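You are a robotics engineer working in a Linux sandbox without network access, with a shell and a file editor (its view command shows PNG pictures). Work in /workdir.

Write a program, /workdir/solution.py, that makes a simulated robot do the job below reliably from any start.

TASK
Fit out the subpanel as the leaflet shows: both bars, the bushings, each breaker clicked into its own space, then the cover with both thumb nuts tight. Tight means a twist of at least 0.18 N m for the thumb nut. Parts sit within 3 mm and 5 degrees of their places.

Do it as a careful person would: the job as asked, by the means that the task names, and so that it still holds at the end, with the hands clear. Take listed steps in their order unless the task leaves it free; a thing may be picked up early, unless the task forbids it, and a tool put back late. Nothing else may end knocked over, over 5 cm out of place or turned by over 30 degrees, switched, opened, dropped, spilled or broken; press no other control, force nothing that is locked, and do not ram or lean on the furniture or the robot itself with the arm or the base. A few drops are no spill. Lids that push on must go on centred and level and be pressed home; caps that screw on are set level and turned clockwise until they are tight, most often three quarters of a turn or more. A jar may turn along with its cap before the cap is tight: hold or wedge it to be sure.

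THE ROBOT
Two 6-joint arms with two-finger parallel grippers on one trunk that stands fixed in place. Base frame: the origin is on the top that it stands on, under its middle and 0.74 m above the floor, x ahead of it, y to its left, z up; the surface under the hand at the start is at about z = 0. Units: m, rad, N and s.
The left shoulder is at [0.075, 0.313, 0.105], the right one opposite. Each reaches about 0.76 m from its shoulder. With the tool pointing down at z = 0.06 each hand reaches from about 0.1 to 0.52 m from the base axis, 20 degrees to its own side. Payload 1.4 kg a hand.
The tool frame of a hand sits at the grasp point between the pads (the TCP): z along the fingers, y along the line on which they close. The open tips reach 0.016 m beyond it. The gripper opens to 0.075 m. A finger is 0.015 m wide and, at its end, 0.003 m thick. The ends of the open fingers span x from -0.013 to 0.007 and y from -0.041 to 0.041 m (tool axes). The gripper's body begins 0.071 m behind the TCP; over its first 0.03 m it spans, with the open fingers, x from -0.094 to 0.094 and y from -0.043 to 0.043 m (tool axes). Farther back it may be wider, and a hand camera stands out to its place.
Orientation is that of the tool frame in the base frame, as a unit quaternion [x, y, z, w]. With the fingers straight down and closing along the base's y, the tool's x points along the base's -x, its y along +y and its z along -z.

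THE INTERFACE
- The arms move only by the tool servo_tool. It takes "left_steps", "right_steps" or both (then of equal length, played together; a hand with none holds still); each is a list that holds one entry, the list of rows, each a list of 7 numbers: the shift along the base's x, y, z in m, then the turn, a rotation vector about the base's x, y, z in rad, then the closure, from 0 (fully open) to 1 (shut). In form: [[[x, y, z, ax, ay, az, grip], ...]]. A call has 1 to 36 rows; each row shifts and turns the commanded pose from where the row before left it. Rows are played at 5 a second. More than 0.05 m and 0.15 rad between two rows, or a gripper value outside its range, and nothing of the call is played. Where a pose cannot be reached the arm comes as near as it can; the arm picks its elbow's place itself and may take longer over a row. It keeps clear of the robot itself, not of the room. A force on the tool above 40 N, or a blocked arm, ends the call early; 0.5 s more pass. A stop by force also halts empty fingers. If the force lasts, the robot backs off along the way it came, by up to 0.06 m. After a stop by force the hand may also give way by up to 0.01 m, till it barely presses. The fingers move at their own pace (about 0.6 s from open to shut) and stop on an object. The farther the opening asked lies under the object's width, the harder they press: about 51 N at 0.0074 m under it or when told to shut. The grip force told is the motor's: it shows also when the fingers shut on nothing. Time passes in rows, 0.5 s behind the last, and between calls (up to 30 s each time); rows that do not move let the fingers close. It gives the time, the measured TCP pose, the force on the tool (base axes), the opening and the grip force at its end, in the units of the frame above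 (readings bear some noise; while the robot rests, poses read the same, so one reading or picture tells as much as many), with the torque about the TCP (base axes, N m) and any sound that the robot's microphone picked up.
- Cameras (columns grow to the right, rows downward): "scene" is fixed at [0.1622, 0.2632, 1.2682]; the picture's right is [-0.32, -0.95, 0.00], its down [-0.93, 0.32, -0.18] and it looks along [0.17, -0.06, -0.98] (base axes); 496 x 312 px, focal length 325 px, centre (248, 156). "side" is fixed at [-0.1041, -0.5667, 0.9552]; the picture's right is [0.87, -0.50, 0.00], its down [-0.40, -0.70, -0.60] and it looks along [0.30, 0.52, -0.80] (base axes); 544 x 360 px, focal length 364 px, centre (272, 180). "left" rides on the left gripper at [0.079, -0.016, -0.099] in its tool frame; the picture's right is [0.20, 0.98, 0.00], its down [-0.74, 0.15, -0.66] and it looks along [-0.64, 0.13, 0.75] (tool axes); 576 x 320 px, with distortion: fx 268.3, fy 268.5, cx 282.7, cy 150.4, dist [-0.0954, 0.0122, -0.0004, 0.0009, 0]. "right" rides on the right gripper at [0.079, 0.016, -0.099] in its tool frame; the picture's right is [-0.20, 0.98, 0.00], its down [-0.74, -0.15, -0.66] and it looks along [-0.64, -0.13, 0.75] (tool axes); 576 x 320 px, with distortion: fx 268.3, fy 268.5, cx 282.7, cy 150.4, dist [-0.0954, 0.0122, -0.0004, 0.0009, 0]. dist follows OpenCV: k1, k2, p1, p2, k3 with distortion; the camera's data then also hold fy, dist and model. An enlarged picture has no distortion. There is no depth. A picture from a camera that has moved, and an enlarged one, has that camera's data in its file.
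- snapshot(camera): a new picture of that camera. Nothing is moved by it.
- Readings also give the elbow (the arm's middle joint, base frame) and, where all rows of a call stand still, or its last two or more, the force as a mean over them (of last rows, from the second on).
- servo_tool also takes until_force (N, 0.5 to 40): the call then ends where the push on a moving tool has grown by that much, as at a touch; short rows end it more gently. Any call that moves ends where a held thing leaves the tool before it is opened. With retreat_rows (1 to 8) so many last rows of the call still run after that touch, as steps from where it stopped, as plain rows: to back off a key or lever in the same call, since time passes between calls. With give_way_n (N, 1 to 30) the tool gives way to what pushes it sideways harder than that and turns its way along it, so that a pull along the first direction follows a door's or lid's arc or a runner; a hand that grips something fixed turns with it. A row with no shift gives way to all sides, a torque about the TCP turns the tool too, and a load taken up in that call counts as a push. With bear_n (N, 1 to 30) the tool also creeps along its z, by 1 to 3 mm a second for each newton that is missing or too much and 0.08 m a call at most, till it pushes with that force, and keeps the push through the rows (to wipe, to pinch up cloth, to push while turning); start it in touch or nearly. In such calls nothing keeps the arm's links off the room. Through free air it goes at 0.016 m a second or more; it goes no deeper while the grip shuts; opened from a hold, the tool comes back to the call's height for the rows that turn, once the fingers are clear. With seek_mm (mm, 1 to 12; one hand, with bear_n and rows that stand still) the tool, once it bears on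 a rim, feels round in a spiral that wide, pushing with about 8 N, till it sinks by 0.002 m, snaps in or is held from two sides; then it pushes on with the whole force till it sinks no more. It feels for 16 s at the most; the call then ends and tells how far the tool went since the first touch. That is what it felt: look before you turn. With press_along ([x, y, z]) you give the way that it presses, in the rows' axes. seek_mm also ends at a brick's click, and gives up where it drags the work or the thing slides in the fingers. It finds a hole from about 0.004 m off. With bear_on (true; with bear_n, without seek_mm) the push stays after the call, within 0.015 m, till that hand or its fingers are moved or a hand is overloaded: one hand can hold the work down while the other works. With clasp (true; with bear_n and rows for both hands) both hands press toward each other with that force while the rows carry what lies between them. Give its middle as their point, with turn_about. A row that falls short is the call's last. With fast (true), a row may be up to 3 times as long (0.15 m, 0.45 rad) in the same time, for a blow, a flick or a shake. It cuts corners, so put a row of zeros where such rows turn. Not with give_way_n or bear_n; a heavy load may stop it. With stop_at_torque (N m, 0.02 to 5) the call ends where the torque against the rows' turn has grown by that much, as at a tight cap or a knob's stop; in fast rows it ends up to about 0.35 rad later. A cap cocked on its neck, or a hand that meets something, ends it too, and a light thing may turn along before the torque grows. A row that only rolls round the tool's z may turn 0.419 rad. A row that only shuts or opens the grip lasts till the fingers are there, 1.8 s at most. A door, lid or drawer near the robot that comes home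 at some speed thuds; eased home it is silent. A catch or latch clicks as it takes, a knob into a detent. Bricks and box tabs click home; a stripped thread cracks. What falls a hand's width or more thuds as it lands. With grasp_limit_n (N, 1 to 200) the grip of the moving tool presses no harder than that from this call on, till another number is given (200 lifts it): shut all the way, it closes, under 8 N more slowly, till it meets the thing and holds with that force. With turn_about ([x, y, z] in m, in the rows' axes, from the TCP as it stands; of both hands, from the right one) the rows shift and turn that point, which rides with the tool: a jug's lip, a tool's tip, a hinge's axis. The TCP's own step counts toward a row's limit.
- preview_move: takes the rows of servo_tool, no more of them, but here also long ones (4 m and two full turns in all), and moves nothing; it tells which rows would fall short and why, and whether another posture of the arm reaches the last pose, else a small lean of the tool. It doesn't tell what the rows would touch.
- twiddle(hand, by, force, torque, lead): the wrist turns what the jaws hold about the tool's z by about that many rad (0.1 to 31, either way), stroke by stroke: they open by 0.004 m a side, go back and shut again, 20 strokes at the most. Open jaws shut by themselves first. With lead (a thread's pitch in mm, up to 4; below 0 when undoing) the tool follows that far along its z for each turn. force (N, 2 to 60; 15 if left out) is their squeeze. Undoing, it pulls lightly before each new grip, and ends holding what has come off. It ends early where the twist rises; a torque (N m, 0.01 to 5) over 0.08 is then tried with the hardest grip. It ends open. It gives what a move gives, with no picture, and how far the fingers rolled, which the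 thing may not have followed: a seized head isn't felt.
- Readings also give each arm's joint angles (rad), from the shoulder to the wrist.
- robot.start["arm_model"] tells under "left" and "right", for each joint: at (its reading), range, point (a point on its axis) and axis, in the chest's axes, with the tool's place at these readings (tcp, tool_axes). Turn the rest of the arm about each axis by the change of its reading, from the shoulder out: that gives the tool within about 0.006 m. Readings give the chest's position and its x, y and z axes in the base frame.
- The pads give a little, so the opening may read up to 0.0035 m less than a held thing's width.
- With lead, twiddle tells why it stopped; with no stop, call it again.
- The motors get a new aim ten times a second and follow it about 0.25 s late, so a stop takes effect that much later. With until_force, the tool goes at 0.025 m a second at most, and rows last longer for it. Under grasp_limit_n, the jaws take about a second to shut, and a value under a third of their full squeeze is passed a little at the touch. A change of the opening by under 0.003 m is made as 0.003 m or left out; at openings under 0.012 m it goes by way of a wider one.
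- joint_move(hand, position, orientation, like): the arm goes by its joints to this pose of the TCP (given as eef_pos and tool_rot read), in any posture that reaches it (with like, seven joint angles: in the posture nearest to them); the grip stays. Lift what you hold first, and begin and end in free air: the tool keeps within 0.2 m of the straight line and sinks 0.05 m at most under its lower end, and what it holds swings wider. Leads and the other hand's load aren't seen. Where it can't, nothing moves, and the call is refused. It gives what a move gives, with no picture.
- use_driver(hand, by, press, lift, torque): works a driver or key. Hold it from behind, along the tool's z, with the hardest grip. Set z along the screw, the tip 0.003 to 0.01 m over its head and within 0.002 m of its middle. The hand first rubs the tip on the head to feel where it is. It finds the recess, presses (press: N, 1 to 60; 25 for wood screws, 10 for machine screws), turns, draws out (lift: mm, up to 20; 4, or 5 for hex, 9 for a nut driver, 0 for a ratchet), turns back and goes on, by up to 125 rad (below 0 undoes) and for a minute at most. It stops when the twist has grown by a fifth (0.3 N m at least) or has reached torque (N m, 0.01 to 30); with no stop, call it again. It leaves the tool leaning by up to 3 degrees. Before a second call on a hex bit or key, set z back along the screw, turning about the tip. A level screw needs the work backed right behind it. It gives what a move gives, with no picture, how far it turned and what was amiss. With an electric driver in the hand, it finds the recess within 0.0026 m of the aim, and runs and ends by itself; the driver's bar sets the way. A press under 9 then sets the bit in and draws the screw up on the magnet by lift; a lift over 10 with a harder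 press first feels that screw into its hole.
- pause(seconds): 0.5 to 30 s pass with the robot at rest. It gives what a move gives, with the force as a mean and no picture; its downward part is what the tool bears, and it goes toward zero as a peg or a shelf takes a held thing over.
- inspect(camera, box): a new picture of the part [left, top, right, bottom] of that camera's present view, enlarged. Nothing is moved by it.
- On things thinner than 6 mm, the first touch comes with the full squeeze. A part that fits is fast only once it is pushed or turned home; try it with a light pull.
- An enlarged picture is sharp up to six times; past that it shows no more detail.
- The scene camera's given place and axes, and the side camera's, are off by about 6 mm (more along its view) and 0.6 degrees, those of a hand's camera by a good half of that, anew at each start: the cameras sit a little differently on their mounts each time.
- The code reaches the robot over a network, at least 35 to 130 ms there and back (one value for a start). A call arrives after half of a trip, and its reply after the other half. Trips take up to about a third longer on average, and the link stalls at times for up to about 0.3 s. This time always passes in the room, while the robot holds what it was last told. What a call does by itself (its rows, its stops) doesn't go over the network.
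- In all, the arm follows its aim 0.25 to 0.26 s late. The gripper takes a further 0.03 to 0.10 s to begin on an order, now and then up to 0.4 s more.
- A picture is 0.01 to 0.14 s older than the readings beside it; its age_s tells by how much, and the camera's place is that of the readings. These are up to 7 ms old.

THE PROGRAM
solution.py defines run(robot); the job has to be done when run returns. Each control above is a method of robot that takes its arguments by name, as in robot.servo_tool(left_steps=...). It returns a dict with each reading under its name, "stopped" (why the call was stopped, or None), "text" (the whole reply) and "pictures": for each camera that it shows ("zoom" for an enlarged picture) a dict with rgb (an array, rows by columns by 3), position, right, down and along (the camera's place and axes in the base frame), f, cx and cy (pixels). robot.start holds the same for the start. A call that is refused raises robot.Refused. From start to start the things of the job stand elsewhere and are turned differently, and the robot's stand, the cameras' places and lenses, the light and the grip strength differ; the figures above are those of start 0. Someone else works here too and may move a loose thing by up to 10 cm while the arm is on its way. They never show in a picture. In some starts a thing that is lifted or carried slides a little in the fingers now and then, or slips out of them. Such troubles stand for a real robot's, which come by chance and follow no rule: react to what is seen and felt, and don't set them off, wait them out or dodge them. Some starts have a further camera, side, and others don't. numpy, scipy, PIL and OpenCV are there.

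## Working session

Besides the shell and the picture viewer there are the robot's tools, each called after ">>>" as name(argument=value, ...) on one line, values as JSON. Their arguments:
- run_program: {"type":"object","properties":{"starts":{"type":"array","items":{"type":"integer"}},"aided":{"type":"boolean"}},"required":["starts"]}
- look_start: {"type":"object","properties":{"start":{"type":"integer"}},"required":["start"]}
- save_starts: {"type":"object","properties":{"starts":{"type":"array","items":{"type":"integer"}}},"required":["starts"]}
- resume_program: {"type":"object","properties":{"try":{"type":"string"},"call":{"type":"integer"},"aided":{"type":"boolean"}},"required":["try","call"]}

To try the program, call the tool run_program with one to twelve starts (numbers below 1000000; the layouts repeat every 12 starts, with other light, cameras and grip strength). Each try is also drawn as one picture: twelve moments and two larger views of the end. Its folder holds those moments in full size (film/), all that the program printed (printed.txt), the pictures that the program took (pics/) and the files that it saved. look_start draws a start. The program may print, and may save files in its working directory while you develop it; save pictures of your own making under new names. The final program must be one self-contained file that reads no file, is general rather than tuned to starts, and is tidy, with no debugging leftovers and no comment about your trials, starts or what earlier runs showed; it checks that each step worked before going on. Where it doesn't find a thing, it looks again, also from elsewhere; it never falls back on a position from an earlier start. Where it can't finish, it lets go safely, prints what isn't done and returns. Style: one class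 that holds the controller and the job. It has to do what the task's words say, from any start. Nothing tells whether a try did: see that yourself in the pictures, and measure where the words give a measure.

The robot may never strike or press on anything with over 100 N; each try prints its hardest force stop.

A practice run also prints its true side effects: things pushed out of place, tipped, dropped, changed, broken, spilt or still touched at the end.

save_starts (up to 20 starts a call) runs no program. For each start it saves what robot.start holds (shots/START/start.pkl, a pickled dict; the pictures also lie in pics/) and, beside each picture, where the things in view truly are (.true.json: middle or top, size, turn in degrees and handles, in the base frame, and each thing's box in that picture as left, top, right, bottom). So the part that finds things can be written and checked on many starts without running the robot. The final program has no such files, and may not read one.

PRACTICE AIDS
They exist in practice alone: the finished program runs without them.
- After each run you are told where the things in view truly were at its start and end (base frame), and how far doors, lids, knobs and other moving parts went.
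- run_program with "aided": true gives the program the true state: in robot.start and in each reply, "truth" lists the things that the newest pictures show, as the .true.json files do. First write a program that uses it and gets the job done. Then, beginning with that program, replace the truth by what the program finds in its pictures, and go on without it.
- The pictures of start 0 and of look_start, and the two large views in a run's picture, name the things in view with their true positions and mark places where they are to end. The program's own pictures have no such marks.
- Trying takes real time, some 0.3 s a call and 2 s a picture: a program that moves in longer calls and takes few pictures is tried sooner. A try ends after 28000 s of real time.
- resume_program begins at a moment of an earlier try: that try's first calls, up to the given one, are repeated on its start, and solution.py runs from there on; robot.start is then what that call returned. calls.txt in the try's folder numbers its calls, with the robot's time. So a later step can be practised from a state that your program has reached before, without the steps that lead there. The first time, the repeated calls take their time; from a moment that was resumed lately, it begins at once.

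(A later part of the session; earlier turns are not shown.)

```bash
cd /workdir; ls src dev; wc -l src/*.py; cat src/f_sense.py src/g_move.py
```

```text
dev:
__pycache__
cal1.py
cal2.py
cal_027_start12.pkl
cal_027_start43.pkl
core.py
dl.py
ed.py
full.py
harness.py
kin0.py
lag.py
lib0.py
mbox.py
mbox2.py
mbox3.py
mfing.py
mk.py
mparts.py
ortho.py
ov.py
planlib.py
rawlib.py
sm.sh
t_cal.py
t_cal2.py
t_cal3.py
t_col.py
t_find.py
t_foot.py
t_held.py
t_keep.py
t_keep2.py
t_keep3.py
t_plan.py
t_plan2.py
t_surv.py
t_vote.py
vis0.py
why.py
x1.py
x10.py
x2.py
x3.py
x4.py
x5.py
x6.py
x7.py
x8.py
x9.py
x_collect.py

src:
__pycache__
a_base.py
b_shapes.py
c_view.py
d_find.py
e_body.py
f_sense.py
g_move.py
h_job.py
   180 src/a_base.py
   202 src/b_shapes.py
   166 src/c_view.py
   281 src/d_find.py
   311 src/e_body.py
   267 src/f_sense.py
   366 src/g_move.py
   479 src/h_job.py
  2252 total


# ---------------------------------------------------------------- the controller and the job

BREAKERS = ["orange", "yellow", "white", "blue", "yellow", "yellow", "white"]
STOCK = {"box": 1, "leaflet": 1, "cover": 1, "carton": 1, **{c + " breaker": BREAKERS.count(c) for c in BREAKERS},
         "bushing": 3, "ground bar": 1, "neutral bar": 1, "nut": 2}
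SEARCHES = [["box"], ["cover"], ["carton"], [name for name in STOCK if "breaker" in name],
            ["bushing"], ["ground bar"], ["neutral bar"], ["nut"]]
BYSTANDERS = {"leaflet": 15 * MM, "carton": 8 * MM}
LIFT, HOVER, CELL = 0.022, 0.045, 0.004
TABLE_CORNER, TABLE_CELLS = np.array([-0.15, -1.05]), (240, 525)


class Fitter:
    """Holds what is known of the arms, the cameras and the things in one Kalman filter, and does the job.

    A step that goes wrong raises RuntimeError; the job then looks round and tries it anew.
    """

    def __init__(self, robot):
        start = robot.start
        self.robot, self.things, self.box, self.banned, self.hints = robot, [], None, [], []
        self.busy = self.snapped = False
        self.x, self.P = np.zeros(0), np.zeros((0, 0))
        self.slats, self.to_slats = np.zeros(TABLE_CELLS, np.uint8), np.ones(TABLE_CELLS)
        self.arms = [NS(name=hand, plate=pose(np.add(start["chest position"], start["arm_model"][hand]["point"][0]) * [1, 1, 0]),
                        slot=self.allot(ARM_GUESS, ARM_DOUBT), q=None, held=None, opening=OPEN, astray=False) for hand in HANDS]
        for a in self.arms:
            self.anchor(a)
        self.scene = NS(name="scene", slot=self.allot(np.zeros(6), spread(5, 5, 10, 0.6, 0.6, 0.6)))
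        self.read(start)
        for source in [self.scene, *self.arms]:
            v = view(start["pictures"][source.name])
            source.size, source.f, source.c = np.array(v.blind.shape[::-1]), v.f, v.c
            source.lens = v.T if source is self.scene else inv(source.read) @ v.T

    # ------------------------------------------------------------ what is known

    def allot(self, mean, doubt):
        slot = slice(len(self.x), len(self.x) + len(mean))
        self.x, self.P = np.r_[self.x, mean], np.pad(self.P, (0, len(mean)))
        self.P[slot, slot] = doubt
        return slot

    def fade(self, slot, keep, doubt):
        """Keep only a share of what is known of some numbers, and add doubt."""
        self.x[slot] *= keep
        self.P[slot] *= keep
        self.P[:, slot] *= keep
        self.P[slot, slot] += doubt

    def learn(self, H, off, doubt):
        """Take in a measurement that is off by so much from what was expected, give or take a covariance."""
        gain = self.P @ H.T @ inv(doubt)
        self.x += gain @ off
        self.P -= gain @ H @ self.P
        self.P = (self.P + self.P.T) / 2
        for t in self.things:
            t.T = about(apply(t.T, t.kind.shape.centre), self.x[t.slot]) @ t.T
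            self.x[t.slot] = 0
        for a in self.arms:
            a.base = a.plate @ twist(self.x[a.slot][BASE])

    def anchor(self, a):
        """Take in that the readings are right to some millimetres over the table in front of an arm."""
        for ahead in (0.19, 0.39):
            read, H = a.plate @ pose([ahead, 0, 0.03]) @ DOWN, np.zeros((3, len(self.x)))
            q = inverse(a.plate, read)[0]
            H[:, a.slot] = rates(lambda learnt: true_tool(a.plate, q, learnt)[:3, 3], self.x[a.slot])
            self.learn(H, (read - true_tool(a.plate, q, self.x[a.slot]))[:3, 3], H @ self.P @ H.T + (4 * MM) ** 2 * np.eye(3))

    def read(self, reply):
        self.reply = reply
        self.snapped |= "snap" in reply.get("text", "").partition("heard:")[2].split("\n")[0]
        for a in self.arms:
            self.note_pose(a, pose(reply[a.name + "_eef_pos"], Rotation.from_quat(reply[a.name + "_tool_rot"]).as_matrix()))
            a.gap, a.force = reply[a.name + "_finger_gap"], np.array(reply[a.name + "_wrist_force"])

    def note_pose(self, a, read):
        q = inverse(a.plate, read)[0]
        keep = 1 if a.q is None else np.exp(-norm(q - a.q) / 0.8)
        self.fade(slice(a.slot.start + LOCAL.start, a.slot.start + LOCAL.stop), keep, (1 - keep ** 2) * LOCAL_SPREAD)
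        a.read, a.q = read, q

    def posture(self, a):
        """The angles at which the joints truly stand."""
        return a.q + bend(a.plate, a.q, self.x[a.slot])

    @staticmethod
    def skeleton(a, q):
        """The frames of an arm's links; what was learnt about its base only holds from the forearm on."""
        return links(a.plate, q)[:3] + links(a.base, q)[3:]

    def tool(self, a):
        return true_tool(a.plate, a.q, self.x[a.slot])

    def eye(self, source, learnt=None):
        learnt = self.x[source.slot] if learnt is None else learnt
        if source is self.scene:
            return source.lens @ twist(learnt)
        return true_tool(source.plate, source.q, learnt) @ source.lens @ twist(learnt[MOUNT])

    def frame(self, parent):
        """A thing's pose is kept in the frame of what bears it: the table (None), the box or an arm."""
        return np.eye(4) if parent is None else self.box.T if parent is self.box else self.tool(parent)

    def place_of(self, thing):
        return self.frame(thing.parent) @ thing.T

    def hand_over(self, thing, parent, place, doubt):
        """Note that something else bears a thing now; the doubt is in that one's axes."""
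        thing.parent, thing.T = parent, inv(self.frame(parent)) @ place
        self.fade(thing.slot, 0, doubt)
        for a in self.arms:
            a.held = thing if parent is a else None if a.held is thing else a.held
            self.x[a.slot][LOAD] = MASS.get(a.held.kind.family, 0.02) if a.held else 0

    def loosen(self, thing, doubt):
        """Allow for a held thing having shifted and turned about the fingers' pads."""
        L = lever(apply(thing.T, thing.kind.shape.centre) - [0, 0, 0.01])
        self.fade(thing.slot, 1, L @ doubt @ L.T)

    def loose(self):
        return [t for t in self.things if t.parent is None and t is not self.box]

    # ------------------------------------------------------------ looking

    def shot(self, source, box):
        return self.robot.inspect(camera=source.name, box=[float(b) for b in box])["pictures"]["zoom"]

    def picture(self, source, around=None):
        """A picture with the robot masked out. A hand's camera can zoom in round some points."""
        if source is self.scene:
            tiles = [[self.shot(source, np.r_[source.size * (i, j), source.size * (i + 1, j + 1)] / 3)
                      for i in range(3)] for j in range(3)]
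            v = view({**tiles[0][0], "rgb": np.vstack([np.hstack([tile["rgb"] for tile in row]) for row in tiles])})
        else:
            low, size = np.zeros(2), source.size
            if around is not None:
                uv = pixels(NS(T=self.eye(source), f=source.f, c=source.c), around).clip(0, size)
                finest = source.f / norm(around.mean(0) - self.eye(source)[:3, 3]) / 3300
                size = size * ((np.ptp(uv, axis=0) + 24) / size).max().clip(min(finest, 1), 1)
                low = ((uv.min(0) + uv.max(0) - size) / 2).clip(0, source.size - size)
            v = view(self.shot(source, np.r_[low, low + size]))
            self.note_pose(source, v.T @ inv(source.lens))
        v.source, v.T = source, self.eye(source)
        v.rates = rates(lambda learnt: untwist(self.eye(source, learnt) @ inv(v.T)), self.x[source.slot])
        bodies = TRUNK + [apply(a.plate, FOOT.corners) for a in self.arms]
        for a in self.arms:
            parts = arm_bodies(self.skeleton(a, self.posture(a)), a.name, a.gap)
            bodies += parts[:3] if a is source else parts
        blot(v, bodies, 0 if source is not self.scene else 5 if self.busy else 16)
        if source is not self.scene:
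            blot(v, [apply(self.tool(source), body) for body in hand_bodies(source.name, source.gap)[:-2]], int(v.f / 90))
        return v

    def covering(self, v, thing):
        """The shapes and places of the things that may hide part of one in a picture."""
        def outline(t):
            uv = pixels(v, apply(self.place_of(t), t.kind.shape.corners))
            return uv.min(0), uv.max(0)
        low, high = outline(thing)
        return [(t.kind.shape, self.place_of(t)) for t in self.things if t is not thing and not t.lost
                and (outline(t)[0] < high).all() and (outline(t)[1] > low).all()]

    def sensitivity(self, v, thing):
        """How a thing's pose, as a picture shows it, depends on all that the filter holds."""
        centre, H = apply(self.place_of(thing), thing.kind.shape.centre), np.zeros((6, len(self.x)))
        H[:, v.source.slot] = -lever(centre) @ v.rates
        if thing.parent is v.source:
            H[:, v.source.slot][:, np.r_[:MOUNT.start, LOAD]] = 0
        elif thing.parent is not None and thing.parent is self.box:
            H[:, self.box.slot] = lever(centre - apply(self.box.T, self.box.kind.shape.centre))
        H[:, thing.slot] = np.kron(np.eye(2), self.frame(thing.parent)[:3, :3])
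        return H

    def observe(self, v, thing):
        """Find a thing near where it is expected and learn from it. True if it is there, None if it is out of sight."""
        k, place, H, others = thing.kind, self.place_of(thing), self.sensitivity(v, thing), self.covering(v, thing)
        doubt = H @ self.P @ H.T + spread(*[0.2] * 6)
        found = track(v, k, place, doubt, others)
        found.seen = None if found.count < 25 else found.match > 0.3
        if v.odds is not None and thing.parent is None and thing is not self.box:
            found.verdict = verdict = judge(v, k, found.T, others)
            found.seen = True if plausible(verdict, -0.4) else False if verdict.shown > 0.6 else None
            if found.seen and verdict.score < CERTAIN and verdict.shown > 0.6:
                found.seen = judge(v, k, polish(v, k, found.T, 12, 12).T, others).score < verdict.score + 0.25
        if found.seen and k.cap and thing.parent is not self.box:
            thing.votes = min(thing.votes + toggle_vote(v, k.shape, found.T, others), 1.2)
            if thing.votes < 0:
                thing.T, thing.votes = thing.T @ rz(180), 1 - thing.votes
                return self.observe(v, thing)
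        if found.seen:
            noise = inv(found.info + inv(spread(*[300] * 6)))
            off = (np.eye(6) + noise @ inv(4 * doubt)) @ apart(k.shape, found.T, place)
            noise = noise * (1 + found.count / 150) + spread(*[0.15] * 6)
            found.surprise = off @ np.linalg.solve(doubt + noise, off)
            self.learn(H, off, (doubt + noise) * max(1, found.surprise / 20))
            v.T = self.eye(v.source)
        return found

    def check(self, v, first=()):
        """Go over the things that a picture should show well. Those that it doesn't show count as lost."""
        read_colours(v)
        for thing in [self.box] * (self.box is not None) + list(first) + [t for t in self.loose() if t not in first]:
            centre = apply(thing.T, thing.kind.shape.centre)
            large = v.f * thing.kind.size / norm(centre - v.T[:3, 3]) > (12 if v.source is self.scene else 20)
            if large and thing.kind.name not in BYSTANDERS and apply(inv(v.T), centre)[2] > 0.03:
                seen = self.observe(v, thing).seen
                if seen is not None and thing is not self.box:
                    thing.lost = not seen

    def missing(self, name):
        return STOCK[name] - sum(t.kind.name == name and not t.lost for t in self.things)

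    def search(self, v):
        """Look in a checked picture for the things that are missing. Doubtful finds are kept as hints."""
        rest = NS(**{**vars(v), "blind": v.blind.copy(), "odds": v.odds.copy(), "strokes": {}})
        close, doubtful = v.source is not self.scene, []
        for found in find_leaflet(v) if self.missing("leaflet") and not close else ():
            self.adopt(v, found)
        for thing in self.things:
            if not thing.lost:
                blot(rest, [apply(self.place_of(thing), solid) for solid in thing.kind.shape.solids],
                     12 if thing.kind.name == "leaflet" else 2)
        for names in SEARCHES:
            kinds, rest.T = [KINDS[name] for name in names if self.missing(name)], v.T
            if kinds:
                certain, others = find(rest, kinds, sum(map(self.missing, names)), self.busy,
                                       CERTAIN_NEAR if close or kinds[0].size >= 0.1 else CERTAIN)
                doubtful += others
                for found in certain:
                    if self.missing(found.kind.name):
                        self.adopt(v, found)
        hints = self.hints + [NS(kind=f.kind, T=f.T, score=f.score + 0.2 * close, close=close, visited=close)
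                              for f in doubtful if self.missing(f.kind.name) and plausible(judge(rest, f.kind, f.T))]
        self.hints = []
        for hint in sorted(hints, key=lambda h: (not h.visited, -h.score)):
            if self.missing(hint.kind.name) and all(h.kind is not hint.kind or distance(h.T, hint.T)[0] > 0.04 for h in self.hints):
                self.hints.append(hint)
        if not close:
            self.map_slats(rest)

    def adopt(self, v, found):
        """Take note of a thing that was found on the table."""
        k = found.kind
        lost = sorted((t for t in self.things if t.lost and t.kind is k), key=lambda t: distance(t.T, found.T)[0])
        self.things = [t for t in self.things if t not in lost[:1]]
        thing = NS(slot=self.allot(np.zeros(6), lying_spread(k, 15, 7)), kind=k, parent=None, lost=False, votes=0.0,
                   T=found.T if k.name == "cover" else settled(k, found.T))
        self.things.append(thing)
        if k.name == "box":
            self.box = thing
        if v is not None and k.name not in BYSTANDERS:
            self.observe(v, thing)

    def map_slats(self, v):
        """Note where the cover's wooden stand lies, or may lie hidden under it."""
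        for cover in [t for t in self.loose() if t.kind.name == "cover" and not t.lost and not self.slats.any()]:
            cells = np.stack(np.meshgrid(*map(np.arange, TABLE_CELLS), indexing="ij"), -1) * CELL + TABLE_CORNER
< truncated lines 335-481 >
...xis=1) / 0.042, norm(rotvec(T[1:] @ inv(T[:-1])), axis=1) / 0.13,
                                            np.abs(np.diff(way, axis=0)).max(1) / 0.16], 0) + 1e-9)]
        rows = int(effort[-1]) + 5
        pace = np.minimum(np.minimum(np.arange(rows), np.arange(rows)[::-1]) * 0.3 + 0.2, 1)
        at = np.cumsum(pace) / pace.sum() * effort[-1]
        poses = [self.reading_for(a, q) for q in np.array([np.interp(at, effort, column) for column in way.T]).T]
        stopped = self.play(a, poses)
        if stopped or distance(a.read, poses[-1])[0] > 0.025:
            a.astray = not stopped
            raise RuntimeError(f"the {a.name} arm was held up on its way: {stopped}")
        if opening is not None and opening != a.opening:
            self.set_fingers(a, opening)

    @staticmethod
    def parking(a, swing=1.9):
        return np.r_[np.sign(a.plate[1, 3]) * swing, RAISED, 0, 0]

    def reading_at(self, a, T):
        return self.reading_for(a, inverse(a.base, T @ inv(twist(self.x[a.slot][LOCAL])))[0])

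    def glide(self, a, T, speed=0.06, **options):
        """Move the tool straight to a true pose nearby. Tells why it was stopped, if it was."""
        goal = self.reading_at(a, T)
        shift, angle = distance(a.read, goal)
        rows = int(max(shift / (0.2 * speed), angle / (60 * speed))) + 1
        return self.play(a, [between(a.read, goal, (i + 1) / rows) for i in range(rows)], **options)

    def settle(self, a, T, within=0.6 * MM, tries=4, speed=0.06, **options):
        """Bring the tool to a true pose nearby, through free air, and make up for the joints' friction."""
        for left in range(tries, 0, -1):
            shift, angle = distance(self.tool(a), T)
            if shift < within and angle < 0.3 + 0.5 * within / MM:
                break
            stopped = self.glide(a, T, speed, **options)
            miss = max(np.divide(distance(self.tool(a), T), (0.009, 3)))
            if stopped or miss > (2.4 if left == tries else 1):
                a.astray = not stopped
                raise RuntimeError(f"the {a.name} hand was held up: {stopped}")

    def aim_anew(self, a):
        """Bring an arm's command, which has run away from the arm, back to close by where it is."""
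        shifts = np.array([(0, 0, 0.02), (0, 0, 0), *(grid(20, 20) + 0.015 * UP)])
        Q = np.array([self.nearest(a, shifted(self.tool(a), shift)) for shift in shifts])
        for q in Q[np.argsort(-self.room(a, Q, a.gap, most=0.01)[0], kind="stable")]:
            T = self.reading_for(a, q)
            with suppress(self.robot.Refused):
                self.read(self.robot.joint_move(hand=a.name, position=T[:3, 3].tolist(), like=list(self.reply[a.name + "_joint angles"]),
                                                orientation=Rotation.from_matrix(T[:3, :3]).as_quat().tolist()))
                a.astray = False
                return
        raise RuntimeError(f"the {a.name} arm is stuck")

    def set_fingers(self, a, opening, **options):
        a.opening = opening
        self.play(a, [a.read], **options)

    # ------------------------------------------------------------ planning how a thing gets to its place

    def strain(self, a, thing, places, grasps, exact=True, slack=0.0, banned=(), lift=LIFT):
        """The cost of holding a thing at places by grasps; only the exact one heeds what is in the way.

        Banned are pairs of an arm and a tool pose that have failed.
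        """
        tools = np.array(places)[:, None] @ np.array([g.G for g in grasps]).reshape(-1, 4, 4)
        q, lifted, margin = self.reach(a, tools, lift)
        cost = np.where(margin > -0.02 * slack, 0.35 * np.exp(-np.maximum(margin, 0) / 0.15), np.inf)
        for T in [T for b, T in banned if b is a]:
            cost[(norm(tools[..., :3, 3] - T[:3, 3], axis=-1) < 0.012) & (norm(tools[..., :3, :3] - T[:3, :3], axis=(2, 3)) < 0.22)] = np.inf
        which, parked = np.isfinite(cost), self.parking(self.other(a))
        if exact and which.any():
            openings = np.broadcast_to([g.opening for g in grasps], cost.shape)[which]
            q, lifted = q[which], lifted[which]
            room = np.concatenate([np.minimum(self.room(a, q[i], openings[i], thing, parked, 0.012)[0], as_room(self.leeway(a, lifted[i], parked)))
                                   for i in np.array_split(np.arange(len(q)), 1 + len(q) // 1000)])
            cost[which] += np.where(room > -MM * slack, 1.5 * np.exp(-np.maximum(room, 0) / 0.003), np.inf)
        return cost

    def reach(self, a, tools, lift=LIFT):
        """Postures for tool poses and for a little higher up, and what the joints have to spare (rad)."""
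        offsets = self.x[a.slot][OFFSETS]
        (q, margin), (lifted, above) = (inverse(a.base, T, offsets) for T in (tools, shifted(tools, lift * way_out(tools))))
        return q, lifted, np.minimum(margin - 0.055, above - 0.015)

    @staticmethod
    def tipped(thing):
        """The grasp that holds a thing, then the same turned about the pads, to let the thing drop onto a face."""
        return [NS(G=inv(thing.T) @ mm(z=10) @ ry(tip) @ mm(z=-10), opening=thing.grasp.opening, axis=thing.grasp.axis,
                   odd=True, cost=(tip / 17) ** 2, fitting=np.inf if tip else thing.grasp.fitting)
                for tip in (0, 12, -12, 24, -24, 36, -36)]

    def first_grasps(self, thing, banned):
        """The grasps to plan with, and what it costs each arm to begin with each."""
        grasps, here = thing.kind.grasps, self.place_of(thing)
        if thing.parent is not None and thing.parent is not self.box:
            held = self.tipped(thing)
            return grasps + held, np.array([[np.inf] * len(grasps) + [0 if a is thing.parent else np.inf] * len(held) for a in self.arms])

        def costs(some):
            return np.array([self.strain(a, thing, [here], [NS(G=g.pick, opening=g.opening) for g in some], banned=banned)[0]
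                             for a in self.arms])

        begin = costs(grasps)
        if (begin + [g.cost for g in grasps]).min() > 1.5:
            odd = odd_grasps(thing.kind, here, lambda tools: np.any([self.reach(a, tools)[2] > 0 for a in self.arms], 0))
            cost = costs(odd)
            best = np.argsort(cost.min(0) + [g.cost for g in odd])[:8]
            grasps, begin = grasps + [odd[i] for i in best], np.c_[begin, cost[:, best]]
        return grasps, begin

    def free_spots(self, thing):
        """Spots on the table where a thing could be put down, with the cost of each. The cover may go on its stand."""
        cover, spots = thing.kind.name == "cover", grid(600, 20) + [0, self.box.T[1, 3], 0.01]
        radius = 0.09 if cover else norm((thing.kind.shape.corners - thing.kind.shape.centre)[:, :2], axis=1).max()
        spots = spots[(spots[:, 0] > 0.05) & (spots[:, 0] < 0.53)]
        obstacles = self.obstacles(thing) + [(SLAB, self.place_of(t) * [[1], [1], [0], [1]] + np.diag([0, 0, 1, 0]), 0)
                                             for t in self.loose() if t is not thing and t.kind.name == "cover"]
        room = np.min([clearance(obstacles, spots[:, None], np.zeros(1), radius + 0.07), self.over_slats(spots) + cover,
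                       from_capsules(spots, POLE), *[norm(spots - a.plate[:3, 3], axis=1) - 0.09 for a in self.arms]], 0) - radius
        picked = []
        for i in np.argsort(norm(spots - self.box.T[:3, 3], axis=1) / 10 - room):
            if room[i] > 0.015 and all(norm(spots[i] - spots[j]) > 0.045 for j in picked):
                picked.append(i)
        return spots[picked] * [1, 1, 0], 0.8 * np.exp(-room[picked] / 0.02)

    def room_round(self, thing, places):
        """How far, up to some millimetres, a thing would stay from all else at each of some places."""
        s, skin = thing.kind.shape, apply(np.array(places), thing.kind.skin)
        others = np.vstack([apply(self.place_of(t), t.kind.skin) for t in self.things if t is not thing and not t.lost])
        return np.min([clearance(self.obstacles(thing), skin, np.zeros(skin.shape[1]), 0.015), from_capsules(skin, POLE).min(1),
                       clearance([(s, np.eye(4), 0)], apply(inv(np.array(places)), others), np.zeros(len(others)), 0.015)], 0)

    def plan(self, thing, goals, banned=(), every_rest=False):
        """The next carry on the cheapest way to one of the goals: arm, grasp, where to, and whether that is the goal.

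        Arms and grasps change at spots on the table. What is in the way is only worked out for the spots on that way.
        """
        k, here = thing.kind, self.place_of(thing)
        grasps, begin = self.first_grasps(thing, banned)
        own = np.array([g.cost for g in grasps]) + 1
        at_goals = np.array([[self.fitting_strain(a, thing, goal, grasps, banned) for a in self.arms] for goal in goals])
        places, stay, at_places = [], np.zeros(0), np.zeros((0, *begin.shape))
        if np.isfinite(begin.min()) and (begin + own + at_goals.min(0)).min() > 2.4:
            spots, costs = self.free_spots(thing)
            costs += 0.6 * (norm(spots - here[:3, 3], axis=1) + norm(spots - self.box.T[:3, 3], axis=1))
            lying = max(k.rests, key=lambda rest: rest[2, :3] @ here[2, :3])
            for rest in [rest for rest in k.rests if rest is k.rests[0] or rest is lying or every_rest]:
                more = [shifted(rz(yaw) @ rest, spot) for spot in spots for yaw in range(0, 360, 15)]
                blocked = np.where(self.room_round(thing, more) < 0.012, np.inf, 0) if more and k.name == "cover" else 0
                above = [i for i, g in enumerate(grasps) if self.above_table(rest @ g.G, g.opening)]
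                table = np.full((len(more), *begin.shape), np.inf)
                for n, a in enumerate(self.arms) if more else ():
                    table[:, n, above] = self.strain(a, thing, more, [grasps[i] for i in above], False) + 0.1
                places, at_places, stay = places + more, np.concatenate([at_places, table]), np.r_[stay, np.repeat(costs, 24) + blocked]
        exact, regular = np.zeros(len(places), bool), np.where([g.odd for g in grasps], np.inf, own)
        while exact.sum() < 200:
            onward, from_place = at_goals.min(0), np.full(len(places), np.inf)
            for _ in range(3 if places else 0):
                from_place = stay + 0.025 * exact.sum() * ~exact + (at_places + regular + onward).min((1, 2))
                onward = np.minimum(onward, (at_places + from_place[:, None, None]).min(0))
            total, carries = begin + own + onward, []
            cost = total.min()
            if not np.isfinite(cost):
                break
            while len(carries) < 5 and (not carries or carries[-1][2] is not None):
                n, i = np.unravel_index(total.argmin(), total.shape)
                p = None if at_goals[:, n, i].min() <= onward[n, i] else (at_places[:, n, i] + from_place).argmin()
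                carries.append((n, i, p))
                total = total if p is None else at_places[p] + regular + onward
            unsure = [p for _, _, p in carries if p is not None and not exact[p]]
            if not unsure:
                n, i, p = carries[0]
                return NS(thing=thing, arm=self.arms[n], grasp=grasps[i], final=p is None, cost=cost,
                          place=goals[at_goals[:, n, i].argmin()] if p is None else places[p])
            for p in unsure:
                exact[p] = True
                for n, a in enumerate(self.arms):
                    chosen = np.flatnonzero(np.isfinite(at_places[p, n]))
                    at_places[p, n, chosen] = self.strain(a, thing, [places[p]], [grasps[i] for i in chosen], banned=banned)[0]
        return self.plan(thing, goals, banned, True) if places and not every_rest else None

    def plan_drag(self, thing, count=1500):
        """The cheapest way to drag a thing to where it is easier to pick up: arm, touch and shift."""
        k, options = thing.kind, []
        shifts = np.array([length * rz(angle)[:3, 0] for length in (0.03, 0.06, 0.1) for angle in range(0, 360, 15)])
        ways = np.array([[shifted(thing.T, share * shift) for share in np.linspace(0, 1, 7)] for shift in shifts])
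        room = np.minimum(self.room_round(thing, ways.reshape(-1, 4, 4)), 4 * MM).reshape(len(shifts), -1)
        ways = ways[(room > room[:, :1] - 1.5 * MM).all(1)]
        if not len(ways):
            return None
        picks = np.min([(self.strain(a, thing, ways[:, -1], k.grasps) + [g.cost for g in k.grasps]).min(1) for a in self.arms], 0)
        awkward = np.min([np.abs(norm(ways[:, -1, :3, 3] - a.plate[:3, 3], axis=1) - 0.32) for a in self.arms], 0)
        ends = np.minimum(picks, 4) + 10 * awkward + 3 * norm(ways[:, -1, :3, 3] - thing.T[:3, 3], axis=1)
        ways, ends, every = ways[np.argsort(ends)[:12]], np.sort(ends)[:12], touches(k, thing.T, count)
        for a in self.arms:
            costs = self.strain(a, thing, [thing.T], every, banned=self.banned)[0] + [g.cost for g in every]
            for i in np.argsort(costs)[:min(40, np.isfinite(costs).sum())]:
                along = self.strain(a, thing, ways[:, 2::2].reshape(-1, 4, 4), [every[i]]).reshape(len(ways), -1).max(1) + ends
                options.append(NS(thing=thing, arm=a, touch=every[i], cost=costs[i] + along.min(),
                                  shift=(ways[along.argmin(), -1] - thing.T)[:3, 3]))
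        best = min(options, key=lambda option: option.cost, default=NS(cost=np.inf))
        if best.cost > 3 and count < 10000:
            return self.plan_drag(thing, 10 * count)
        return best if np.isfinite(best.cost) else None

    @staticmethod
    def above_table(T, opening):
        points, needs = hand_points("left", opening)
        return (points @ T[2, :3] + T[2, 3] > needs).all()

    def fitting_strain(self, a, thing, goal, grasps, banned):
        """The cost of holding a thing in its place, or as near to it as the fingers can go."""
        cost = np.array([g.fitting for g in grasps])
        which = np.flatnonzero(np.isfinite(cost))
        short = np.array([self.held_short(thing.kind, grasps[i]) for i in which])
        raised = [NS(G=shifted(grasps[i].G, height * UP), opening=grasps[i].opening) for i, height in zip(which, short)]
        cost[which] += 40 * short + self.strain(a, thing, [goal], raised, slack=1.5 if thing is a.held else 0.5, banned=banned,
                                                lift=(ENTRY[thing.kind.family] + 3) * MM - short[:, None])[0]
        return cost

    @staticmethod
    def held_short(k, grasp):
        """How far above its seat a thing has to be let go, so that the fingers stay off the box's rim."""
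        if k.name != "bushing" or grasp.axis != 0:
            return 0.0
        tips = apply(grasp.G, finger_points(0.032, 2 * MM))
        return (RIM + 3 - NOTCH_SEAT) * MM - tips[np.abs(tips[:, 1]) < 0.008, 2].min()
```

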